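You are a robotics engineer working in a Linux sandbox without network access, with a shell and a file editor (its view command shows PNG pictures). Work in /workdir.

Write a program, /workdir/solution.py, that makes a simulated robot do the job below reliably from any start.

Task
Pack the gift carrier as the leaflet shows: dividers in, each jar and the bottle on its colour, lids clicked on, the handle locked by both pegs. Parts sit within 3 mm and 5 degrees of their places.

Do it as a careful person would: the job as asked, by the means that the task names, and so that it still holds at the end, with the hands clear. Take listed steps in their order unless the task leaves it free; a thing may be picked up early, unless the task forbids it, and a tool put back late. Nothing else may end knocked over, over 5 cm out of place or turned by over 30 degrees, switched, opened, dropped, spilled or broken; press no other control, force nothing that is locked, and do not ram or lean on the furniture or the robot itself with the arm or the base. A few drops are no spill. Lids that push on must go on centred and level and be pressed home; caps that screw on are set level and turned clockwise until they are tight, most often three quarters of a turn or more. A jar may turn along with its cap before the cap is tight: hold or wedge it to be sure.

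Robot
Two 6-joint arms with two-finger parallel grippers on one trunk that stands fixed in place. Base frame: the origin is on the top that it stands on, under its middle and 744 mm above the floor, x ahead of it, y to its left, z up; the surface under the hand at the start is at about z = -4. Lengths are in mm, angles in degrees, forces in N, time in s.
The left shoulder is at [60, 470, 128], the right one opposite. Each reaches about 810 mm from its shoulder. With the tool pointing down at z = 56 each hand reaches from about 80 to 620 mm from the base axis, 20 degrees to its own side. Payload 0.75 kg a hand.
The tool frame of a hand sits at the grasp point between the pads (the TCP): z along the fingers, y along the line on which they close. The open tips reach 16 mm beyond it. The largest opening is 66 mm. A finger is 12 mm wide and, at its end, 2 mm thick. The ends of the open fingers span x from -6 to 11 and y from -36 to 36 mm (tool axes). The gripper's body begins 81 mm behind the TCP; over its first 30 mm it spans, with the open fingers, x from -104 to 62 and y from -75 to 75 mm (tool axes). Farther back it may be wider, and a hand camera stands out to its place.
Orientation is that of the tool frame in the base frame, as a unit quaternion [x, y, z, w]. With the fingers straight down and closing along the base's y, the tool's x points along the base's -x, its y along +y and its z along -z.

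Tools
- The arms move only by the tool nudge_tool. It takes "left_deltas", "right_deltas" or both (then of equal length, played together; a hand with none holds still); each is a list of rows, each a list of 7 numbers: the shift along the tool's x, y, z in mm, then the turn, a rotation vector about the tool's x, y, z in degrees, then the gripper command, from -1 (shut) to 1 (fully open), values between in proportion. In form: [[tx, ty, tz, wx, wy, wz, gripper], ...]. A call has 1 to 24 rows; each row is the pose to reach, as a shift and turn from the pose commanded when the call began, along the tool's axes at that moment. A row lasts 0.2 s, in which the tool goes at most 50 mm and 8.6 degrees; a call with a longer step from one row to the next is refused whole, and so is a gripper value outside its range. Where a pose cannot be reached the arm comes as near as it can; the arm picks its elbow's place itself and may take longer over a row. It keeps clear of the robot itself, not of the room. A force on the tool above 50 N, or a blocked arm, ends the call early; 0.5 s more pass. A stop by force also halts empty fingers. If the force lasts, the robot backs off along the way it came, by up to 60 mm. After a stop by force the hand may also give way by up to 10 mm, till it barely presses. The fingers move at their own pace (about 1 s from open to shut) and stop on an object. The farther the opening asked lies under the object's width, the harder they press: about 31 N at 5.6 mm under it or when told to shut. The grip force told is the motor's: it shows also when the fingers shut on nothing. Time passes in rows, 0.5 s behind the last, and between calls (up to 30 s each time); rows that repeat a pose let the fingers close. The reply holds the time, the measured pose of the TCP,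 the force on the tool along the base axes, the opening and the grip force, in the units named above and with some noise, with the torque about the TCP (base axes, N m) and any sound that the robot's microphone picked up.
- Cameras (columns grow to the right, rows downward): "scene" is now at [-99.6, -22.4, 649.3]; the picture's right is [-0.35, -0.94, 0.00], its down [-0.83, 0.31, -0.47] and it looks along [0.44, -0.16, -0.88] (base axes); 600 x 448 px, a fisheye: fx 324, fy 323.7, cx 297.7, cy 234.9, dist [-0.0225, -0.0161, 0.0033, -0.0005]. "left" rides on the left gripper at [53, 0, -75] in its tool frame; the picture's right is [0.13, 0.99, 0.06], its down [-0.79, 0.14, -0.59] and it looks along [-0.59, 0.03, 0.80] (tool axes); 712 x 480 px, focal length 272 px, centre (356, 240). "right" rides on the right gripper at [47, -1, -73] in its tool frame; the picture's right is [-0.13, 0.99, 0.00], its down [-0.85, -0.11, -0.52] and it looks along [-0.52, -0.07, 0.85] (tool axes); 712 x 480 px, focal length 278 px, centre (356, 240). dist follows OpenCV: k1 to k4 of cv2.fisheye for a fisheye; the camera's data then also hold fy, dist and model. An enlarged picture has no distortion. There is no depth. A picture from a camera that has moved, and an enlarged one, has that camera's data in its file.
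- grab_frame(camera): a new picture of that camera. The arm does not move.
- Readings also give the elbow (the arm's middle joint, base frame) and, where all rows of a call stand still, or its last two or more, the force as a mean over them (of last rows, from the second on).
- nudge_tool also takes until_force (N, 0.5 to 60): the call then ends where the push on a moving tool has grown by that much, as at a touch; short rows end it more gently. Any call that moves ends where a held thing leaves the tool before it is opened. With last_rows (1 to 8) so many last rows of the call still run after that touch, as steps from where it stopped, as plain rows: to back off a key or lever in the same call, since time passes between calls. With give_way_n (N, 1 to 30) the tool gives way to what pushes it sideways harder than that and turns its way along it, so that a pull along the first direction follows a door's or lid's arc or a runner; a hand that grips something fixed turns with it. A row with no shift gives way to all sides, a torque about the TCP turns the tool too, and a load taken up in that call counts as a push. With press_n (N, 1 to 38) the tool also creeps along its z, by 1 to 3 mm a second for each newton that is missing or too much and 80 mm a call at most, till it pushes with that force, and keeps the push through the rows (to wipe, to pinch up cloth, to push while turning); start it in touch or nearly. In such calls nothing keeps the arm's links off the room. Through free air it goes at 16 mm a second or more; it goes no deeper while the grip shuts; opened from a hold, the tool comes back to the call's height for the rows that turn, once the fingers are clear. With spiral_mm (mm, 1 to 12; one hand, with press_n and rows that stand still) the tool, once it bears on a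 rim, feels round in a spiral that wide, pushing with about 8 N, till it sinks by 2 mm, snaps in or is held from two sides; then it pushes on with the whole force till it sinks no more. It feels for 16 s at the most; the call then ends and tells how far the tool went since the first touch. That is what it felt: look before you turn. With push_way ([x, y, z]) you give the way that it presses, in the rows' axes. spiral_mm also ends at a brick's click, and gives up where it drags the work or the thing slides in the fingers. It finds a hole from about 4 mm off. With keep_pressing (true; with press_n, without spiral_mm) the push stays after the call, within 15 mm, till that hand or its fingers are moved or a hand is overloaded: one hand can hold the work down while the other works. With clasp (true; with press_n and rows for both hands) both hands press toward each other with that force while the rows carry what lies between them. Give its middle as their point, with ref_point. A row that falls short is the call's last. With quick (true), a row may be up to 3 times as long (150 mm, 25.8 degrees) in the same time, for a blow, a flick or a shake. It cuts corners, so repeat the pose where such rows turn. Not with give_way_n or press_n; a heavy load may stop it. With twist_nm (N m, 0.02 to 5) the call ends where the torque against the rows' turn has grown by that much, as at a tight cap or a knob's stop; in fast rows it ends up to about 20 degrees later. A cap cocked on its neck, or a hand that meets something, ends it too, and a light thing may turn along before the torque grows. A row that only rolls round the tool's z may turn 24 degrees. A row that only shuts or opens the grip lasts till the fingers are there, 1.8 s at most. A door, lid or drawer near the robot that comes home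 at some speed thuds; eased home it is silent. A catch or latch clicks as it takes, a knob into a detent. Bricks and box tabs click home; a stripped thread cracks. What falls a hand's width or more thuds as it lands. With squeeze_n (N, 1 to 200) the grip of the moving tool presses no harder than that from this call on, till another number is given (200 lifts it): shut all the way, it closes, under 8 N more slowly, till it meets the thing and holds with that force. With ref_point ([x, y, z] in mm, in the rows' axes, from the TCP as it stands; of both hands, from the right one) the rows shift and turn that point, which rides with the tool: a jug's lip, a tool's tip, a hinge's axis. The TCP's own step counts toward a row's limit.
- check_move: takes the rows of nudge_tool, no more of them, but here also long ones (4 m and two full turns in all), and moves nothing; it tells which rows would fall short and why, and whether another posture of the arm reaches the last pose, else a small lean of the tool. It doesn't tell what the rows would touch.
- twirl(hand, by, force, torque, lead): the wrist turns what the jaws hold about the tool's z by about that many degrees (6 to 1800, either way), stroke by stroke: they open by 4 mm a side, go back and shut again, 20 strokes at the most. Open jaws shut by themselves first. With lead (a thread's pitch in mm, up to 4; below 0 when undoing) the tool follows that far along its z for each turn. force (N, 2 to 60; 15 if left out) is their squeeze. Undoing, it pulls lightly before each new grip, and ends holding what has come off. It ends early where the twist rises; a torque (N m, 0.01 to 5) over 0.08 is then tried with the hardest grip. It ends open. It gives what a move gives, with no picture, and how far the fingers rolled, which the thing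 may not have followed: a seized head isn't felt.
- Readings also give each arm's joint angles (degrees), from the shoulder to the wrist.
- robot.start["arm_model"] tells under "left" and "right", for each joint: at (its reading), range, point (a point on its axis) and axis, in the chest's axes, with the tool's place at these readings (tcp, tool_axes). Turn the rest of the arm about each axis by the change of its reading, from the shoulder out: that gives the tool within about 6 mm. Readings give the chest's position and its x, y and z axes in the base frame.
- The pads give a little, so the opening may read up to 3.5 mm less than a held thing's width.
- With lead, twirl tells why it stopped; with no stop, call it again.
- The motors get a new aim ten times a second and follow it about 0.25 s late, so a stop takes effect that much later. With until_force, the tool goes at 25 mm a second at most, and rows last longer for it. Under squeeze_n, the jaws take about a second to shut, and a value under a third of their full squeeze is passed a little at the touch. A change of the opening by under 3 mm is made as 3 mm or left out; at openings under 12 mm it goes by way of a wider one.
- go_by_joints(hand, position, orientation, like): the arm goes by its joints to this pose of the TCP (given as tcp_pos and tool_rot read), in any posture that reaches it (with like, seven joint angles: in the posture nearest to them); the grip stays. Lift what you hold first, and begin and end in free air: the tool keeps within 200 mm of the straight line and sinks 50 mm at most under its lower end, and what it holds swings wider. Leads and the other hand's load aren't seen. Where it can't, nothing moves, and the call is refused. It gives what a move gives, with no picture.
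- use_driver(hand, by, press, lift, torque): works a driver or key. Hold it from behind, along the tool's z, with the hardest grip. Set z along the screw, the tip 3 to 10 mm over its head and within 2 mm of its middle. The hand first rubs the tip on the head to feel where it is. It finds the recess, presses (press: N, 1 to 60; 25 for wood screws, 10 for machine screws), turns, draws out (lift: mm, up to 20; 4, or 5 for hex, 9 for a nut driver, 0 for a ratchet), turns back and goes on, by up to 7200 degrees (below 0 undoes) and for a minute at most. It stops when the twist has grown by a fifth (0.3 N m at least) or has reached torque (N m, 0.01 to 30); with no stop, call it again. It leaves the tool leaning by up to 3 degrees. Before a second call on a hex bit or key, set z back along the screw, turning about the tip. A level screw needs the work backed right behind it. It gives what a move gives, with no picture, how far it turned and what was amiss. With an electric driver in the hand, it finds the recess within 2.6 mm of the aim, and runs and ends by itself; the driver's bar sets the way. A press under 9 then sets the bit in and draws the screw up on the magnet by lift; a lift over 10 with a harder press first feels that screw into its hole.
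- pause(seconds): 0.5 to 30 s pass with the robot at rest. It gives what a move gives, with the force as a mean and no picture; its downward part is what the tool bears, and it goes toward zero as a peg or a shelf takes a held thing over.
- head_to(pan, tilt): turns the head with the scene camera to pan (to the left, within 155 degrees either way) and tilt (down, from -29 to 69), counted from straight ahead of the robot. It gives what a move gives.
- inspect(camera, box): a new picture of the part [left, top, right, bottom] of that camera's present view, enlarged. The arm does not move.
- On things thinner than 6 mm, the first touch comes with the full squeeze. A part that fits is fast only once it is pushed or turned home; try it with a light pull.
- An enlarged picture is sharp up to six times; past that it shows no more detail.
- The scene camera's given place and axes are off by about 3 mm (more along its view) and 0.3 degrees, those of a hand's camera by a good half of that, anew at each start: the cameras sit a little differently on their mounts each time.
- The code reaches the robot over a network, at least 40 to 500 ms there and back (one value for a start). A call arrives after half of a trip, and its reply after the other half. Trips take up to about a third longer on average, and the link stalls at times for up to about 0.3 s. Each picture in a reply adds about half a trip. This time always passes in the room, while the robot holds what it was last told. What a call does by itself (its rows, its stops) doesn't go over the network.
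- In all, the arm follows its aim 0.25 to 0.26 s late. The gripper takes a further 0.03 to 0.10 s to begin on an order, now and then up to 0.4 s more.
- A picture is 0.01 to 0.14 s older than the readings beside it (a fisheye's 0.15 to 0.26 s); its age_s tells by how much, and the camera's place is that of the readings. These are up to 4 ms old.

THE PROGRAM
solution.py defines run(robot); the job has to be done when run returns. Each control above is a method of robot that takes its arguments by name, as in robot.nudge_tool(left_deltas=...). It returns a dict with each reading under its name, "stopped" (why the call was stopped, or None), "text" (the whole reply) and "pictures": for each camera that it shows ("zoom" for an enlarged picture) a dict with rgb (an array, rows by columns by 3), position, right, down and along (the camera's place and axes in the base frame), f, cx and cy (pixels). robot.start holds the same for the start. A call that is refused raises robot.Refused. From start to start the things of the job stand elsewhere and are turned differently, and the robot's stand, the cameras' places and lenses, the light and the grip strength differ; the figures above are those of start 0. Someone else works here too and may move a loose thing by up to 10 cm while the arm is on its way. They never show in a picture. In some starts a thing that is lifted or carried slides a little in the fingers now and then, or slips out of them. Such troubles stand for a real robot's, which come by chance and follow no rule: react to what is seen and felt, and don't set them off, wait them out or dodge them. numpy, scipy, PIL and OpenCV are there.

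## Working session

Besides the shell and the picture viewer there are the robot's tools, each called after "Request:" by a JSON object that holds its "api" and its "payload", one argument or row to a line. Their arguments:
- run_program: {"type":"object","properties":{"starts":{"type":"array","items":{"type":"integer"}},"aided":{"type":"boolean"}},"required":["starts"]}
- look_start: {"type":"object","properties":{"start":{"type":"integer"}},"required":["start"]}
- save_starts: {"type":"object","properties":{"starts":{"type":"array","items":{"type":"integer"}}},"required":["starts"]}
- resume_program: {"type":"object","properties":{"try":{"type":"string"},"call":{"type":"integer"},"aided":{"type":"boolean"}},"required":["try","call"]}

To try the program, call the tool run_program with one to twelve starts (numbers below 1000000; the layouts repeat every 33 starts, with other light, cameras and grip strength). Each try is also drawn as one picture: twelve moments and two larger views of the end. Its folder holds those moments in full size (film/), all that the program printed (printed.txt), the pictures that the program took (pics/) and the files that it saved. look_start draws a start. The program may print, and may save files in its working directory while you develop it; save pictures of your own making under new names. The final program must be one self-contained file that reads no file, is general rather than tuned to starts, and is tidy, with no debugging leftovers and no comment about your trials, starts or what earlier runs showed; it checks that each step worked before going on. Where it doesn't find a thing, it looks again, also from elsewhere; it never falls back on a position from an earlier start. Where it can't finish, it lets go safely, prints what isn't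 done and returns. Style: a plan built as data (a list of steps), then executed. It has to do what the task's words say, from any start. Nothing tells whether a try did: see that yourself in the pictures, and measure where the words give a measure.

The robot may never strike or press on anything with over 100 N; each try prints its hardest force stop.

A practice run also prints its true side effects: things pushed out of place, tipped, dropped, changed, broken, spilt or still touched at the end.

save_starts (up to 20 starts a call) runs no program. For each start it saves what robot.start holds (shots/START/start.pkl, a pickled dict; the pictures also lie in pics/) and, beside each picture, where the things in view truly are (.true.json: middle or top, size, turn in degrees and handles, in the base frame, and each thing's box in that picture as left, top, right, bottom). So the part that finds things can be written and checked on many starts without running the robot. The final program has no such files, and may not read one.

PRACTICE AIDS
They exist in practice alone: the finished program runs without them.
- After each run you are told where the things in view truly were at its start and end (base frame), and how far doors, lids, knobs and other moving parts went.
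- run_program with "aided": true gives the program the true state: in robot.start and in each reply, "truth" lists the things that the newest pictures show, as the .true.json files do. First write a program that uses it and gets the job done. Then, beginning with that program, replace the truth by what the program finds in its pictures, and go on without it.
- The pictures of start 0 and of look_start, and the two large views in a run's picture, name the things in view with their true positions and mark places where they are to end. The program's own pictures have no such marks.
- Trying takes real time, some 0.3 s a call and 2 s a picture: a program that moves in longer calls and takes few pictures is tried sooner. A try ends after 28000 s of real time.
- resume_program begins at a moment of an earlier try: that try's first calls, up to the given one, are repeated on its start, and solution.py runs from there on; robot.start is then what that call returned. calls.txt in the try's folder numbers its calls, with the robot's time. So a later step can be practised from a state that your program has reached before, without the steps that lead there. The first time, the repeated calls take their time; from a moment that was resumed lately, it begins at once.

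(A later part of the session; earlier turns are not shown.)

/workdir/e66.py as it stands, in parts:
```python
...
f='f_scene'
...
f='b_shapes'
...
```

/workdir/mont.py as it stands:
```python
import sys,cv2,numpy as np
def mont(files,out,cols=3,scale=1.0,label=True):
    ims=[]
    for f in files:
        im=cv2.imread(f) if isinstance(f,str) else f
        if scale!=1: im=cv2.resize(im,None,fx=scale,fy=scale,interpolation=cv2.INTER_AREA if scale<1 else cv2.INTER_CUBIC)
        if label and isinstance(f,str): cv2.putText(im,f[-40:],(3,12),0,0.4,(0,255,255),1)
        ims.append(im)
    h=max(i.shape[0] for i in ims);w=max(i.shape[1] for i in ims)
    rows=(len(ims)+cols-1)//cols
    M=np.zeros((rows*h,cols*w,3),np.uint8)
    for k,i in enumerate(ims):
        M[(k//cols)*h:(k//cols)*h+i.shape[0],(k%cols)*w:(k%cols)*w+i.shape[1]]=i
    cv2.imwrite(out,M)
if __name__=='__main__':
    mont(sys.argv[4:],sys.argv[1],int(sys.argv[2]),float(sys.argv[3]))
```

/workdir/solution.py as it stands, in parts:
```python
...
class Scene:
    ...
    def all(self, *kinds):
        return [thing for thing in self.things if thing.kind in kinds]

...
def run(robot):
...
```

View /workdir/tmp/m.png

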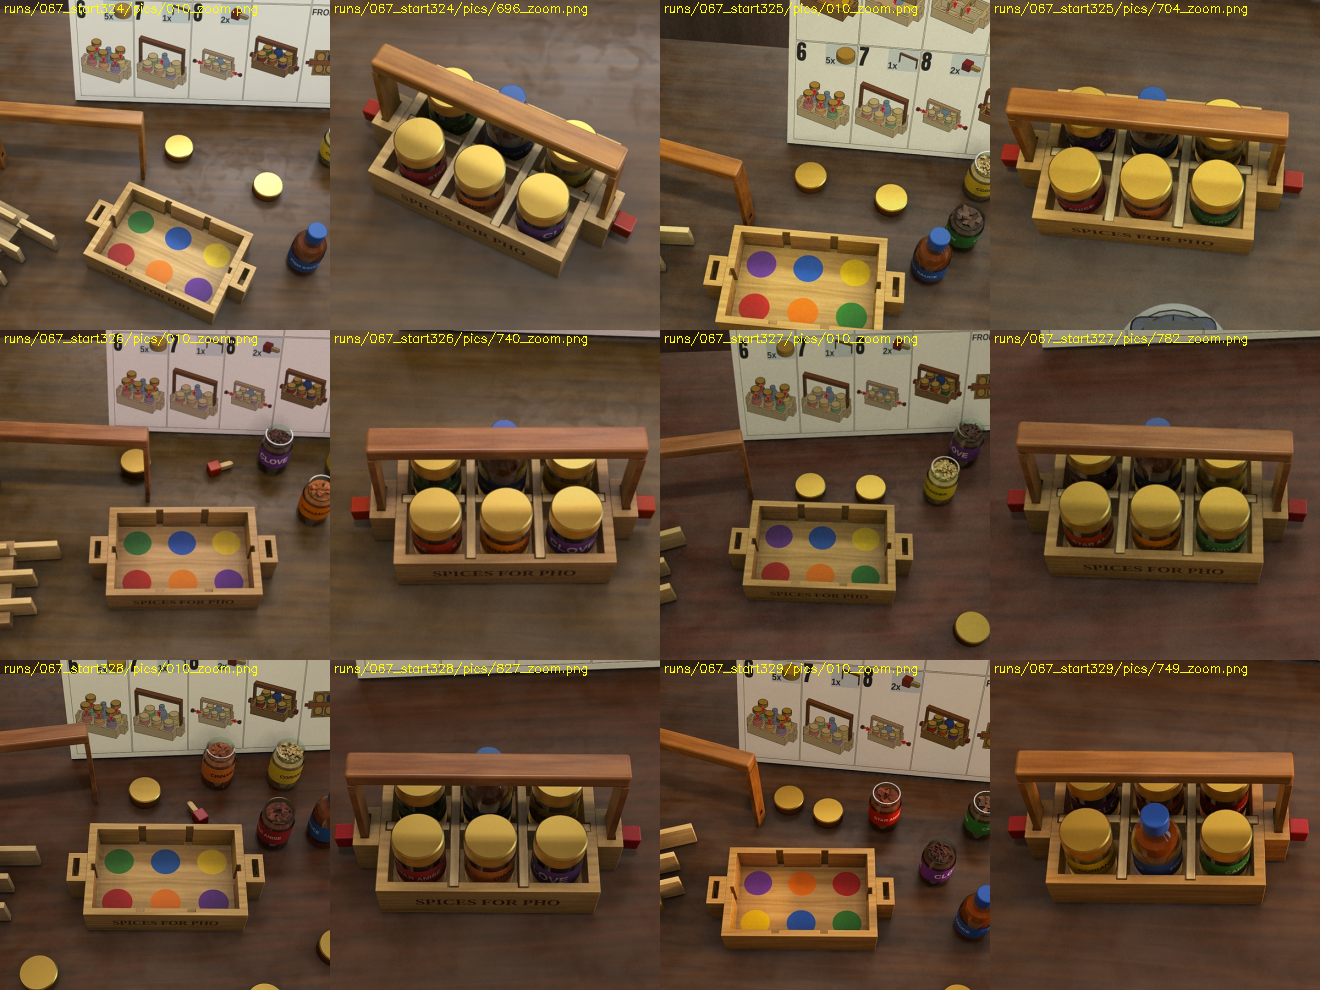

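View /workdir/tmp/m2.png

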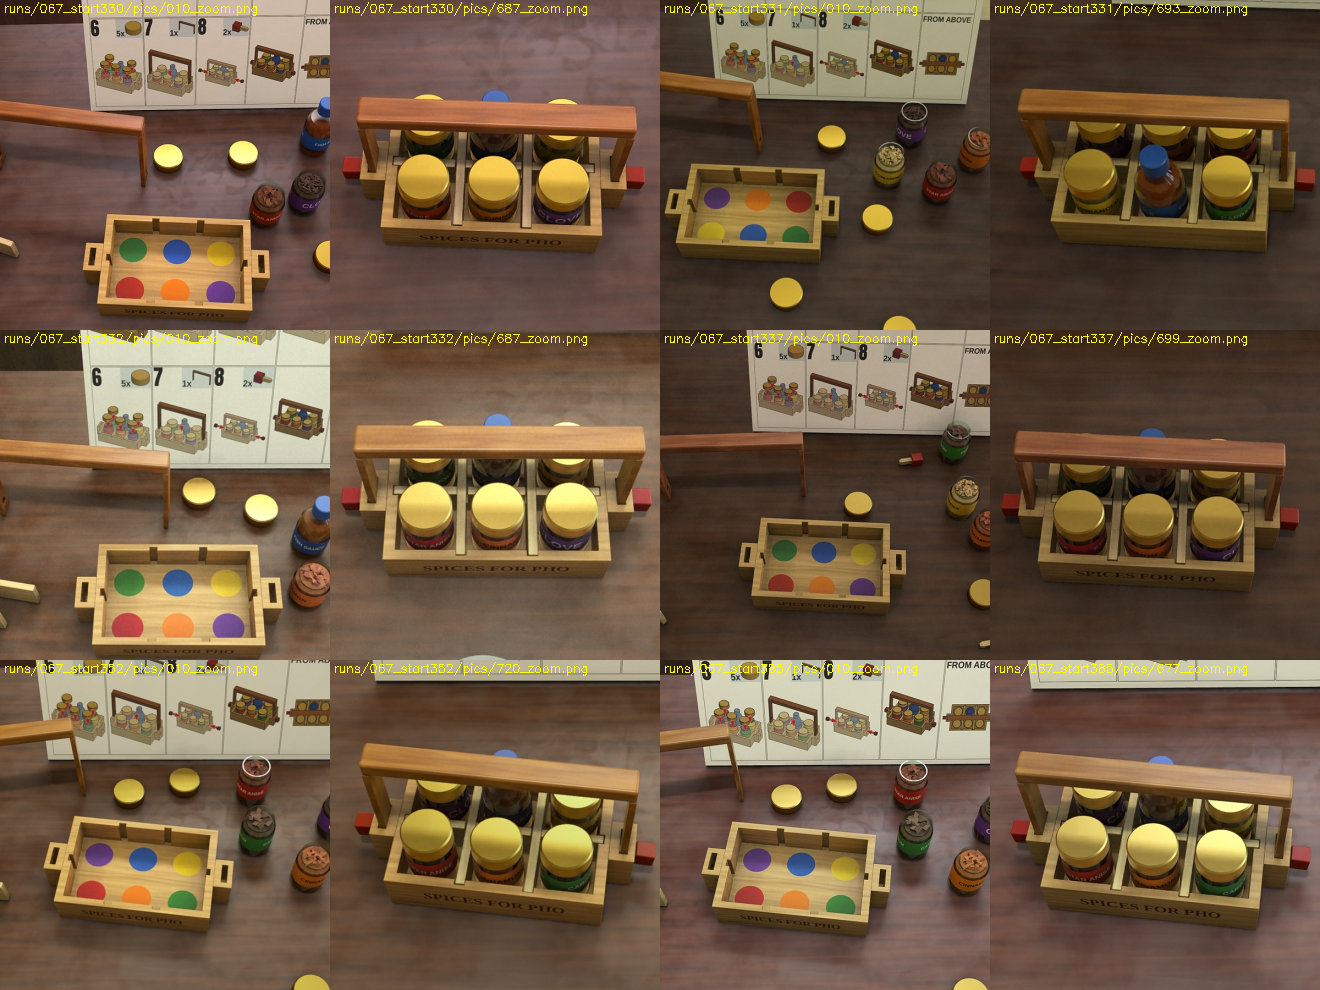

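View /workdir/runs/067_start328/film.png

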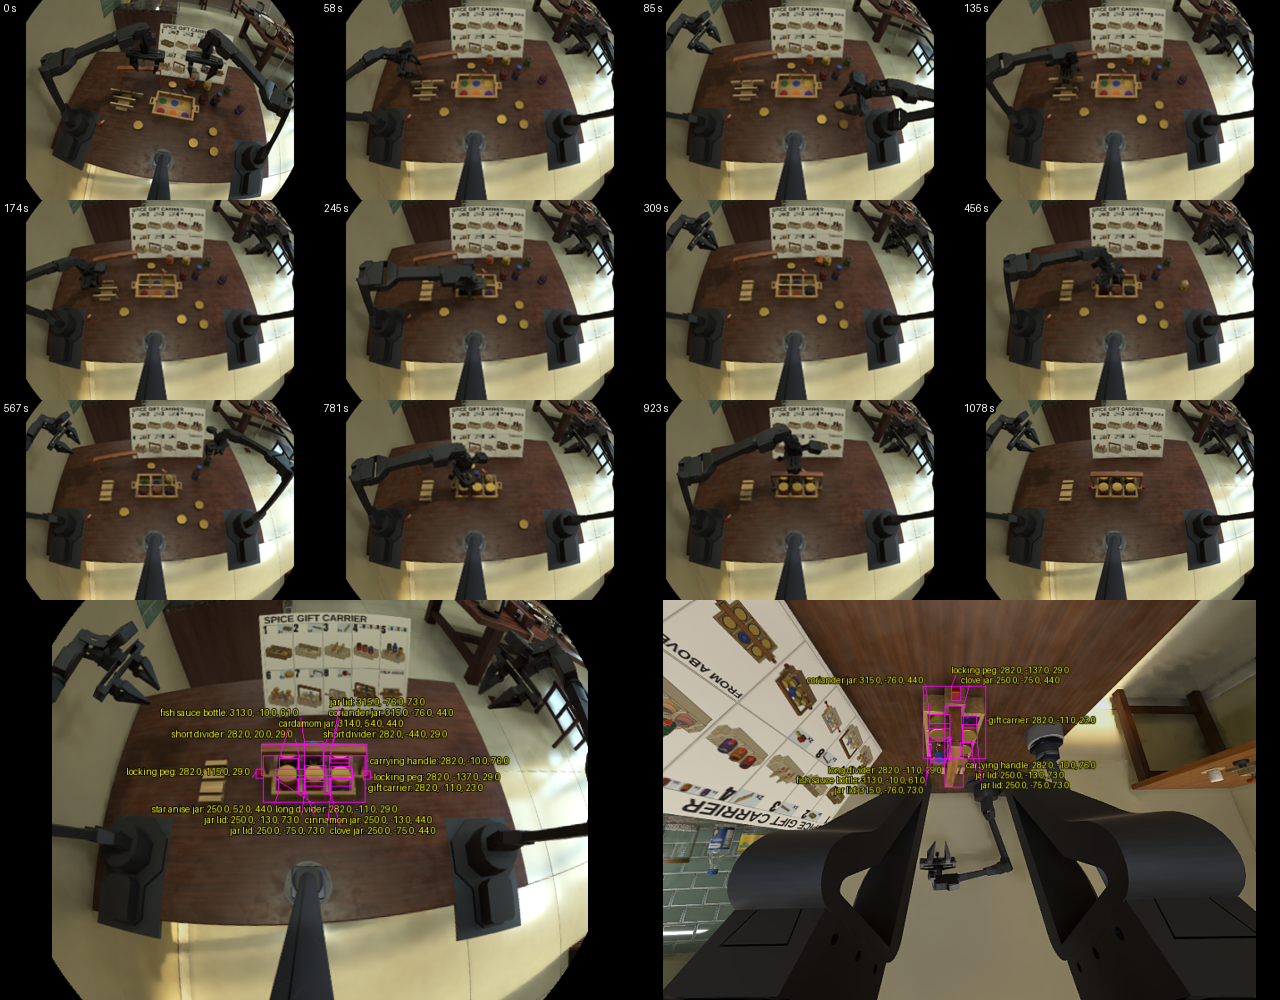

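```bash
cd /workdir && cmp solution.py tmp/final_v5.py && echo same-as-tried; sed -n 1,30p solution.py; grep -niE "trial|earlier run|start [0-9]|debug|todo|truth|open\(|imwrite|pickle" solution.py; python3 - <<'EOF'
import glob,os,subprocess
fs=sorted(glob.glob('runs/067_start328/pics/*.png'),key=lambda f:int(os.path.basename(f).split('_')[0]))
z=[f.endswith('zoom.png') for f in fs];out=[];i=0
while i<len(fs):
    if all(z[i:i+6]) and i+6<=len(fs):
        out.append(fs[i:i+6]);i+=6
        while i<len(fs) and z[i]: i+=1
    else: i+=1
print(len(out))
subprocess.run(['python3','mont.py','tmp/m.png','4','0.55',*[f for o in out[2:] for f in (o[4],o[3])]])
EOF
```

```text
same-as-tried
"""Packs the gift carrier: dividers, jars and bottle, lids, handle and pegs.

The parts are found by fitting their edges to the pictures. make_plan lists the steps. execute fetches
and seats the part of each, measures how it sits, and after a setback looks anew and tries again."""
import contextlib
import functools
import itertools
from collections import namedtuple

import cv2
import numpy as np
from scipy import ndimage
from scipy.linalg import block_diag
from scipy.optimize import least_squares, linear_sum_assignment
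from scipy.spatial.transform import Rotation

cv2.setNumThreads(1)

# ---------------------------------------------------------------- geometry (mm, degrees)

RAD = np.pi / 180
EX, EZ = np.eye(3)[[0, 2]]
norm = np.linalg.norm
inv = np.linalg.inv


def rot(vector):
    """Rotation matrix of a rotation vector."""
    return cv2.Rodrigues(np.asarray(vector, float) * RAD)[0]

4
```

View /workdir/tmp/m.png

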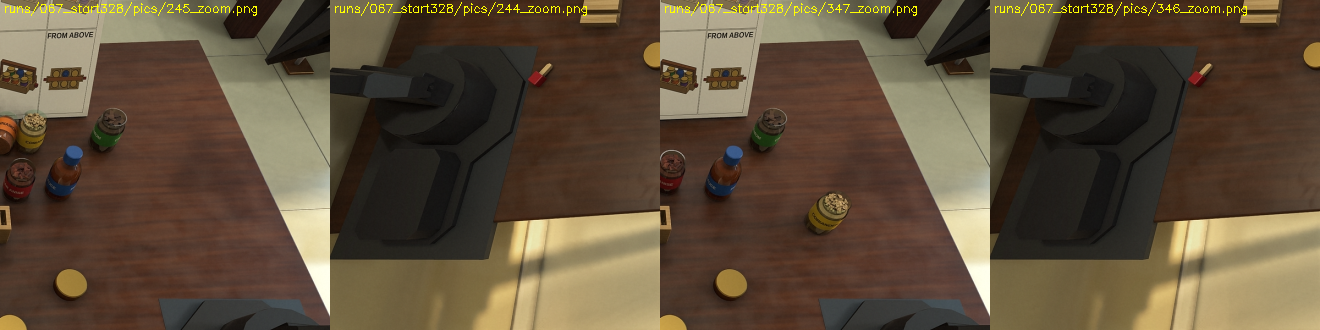

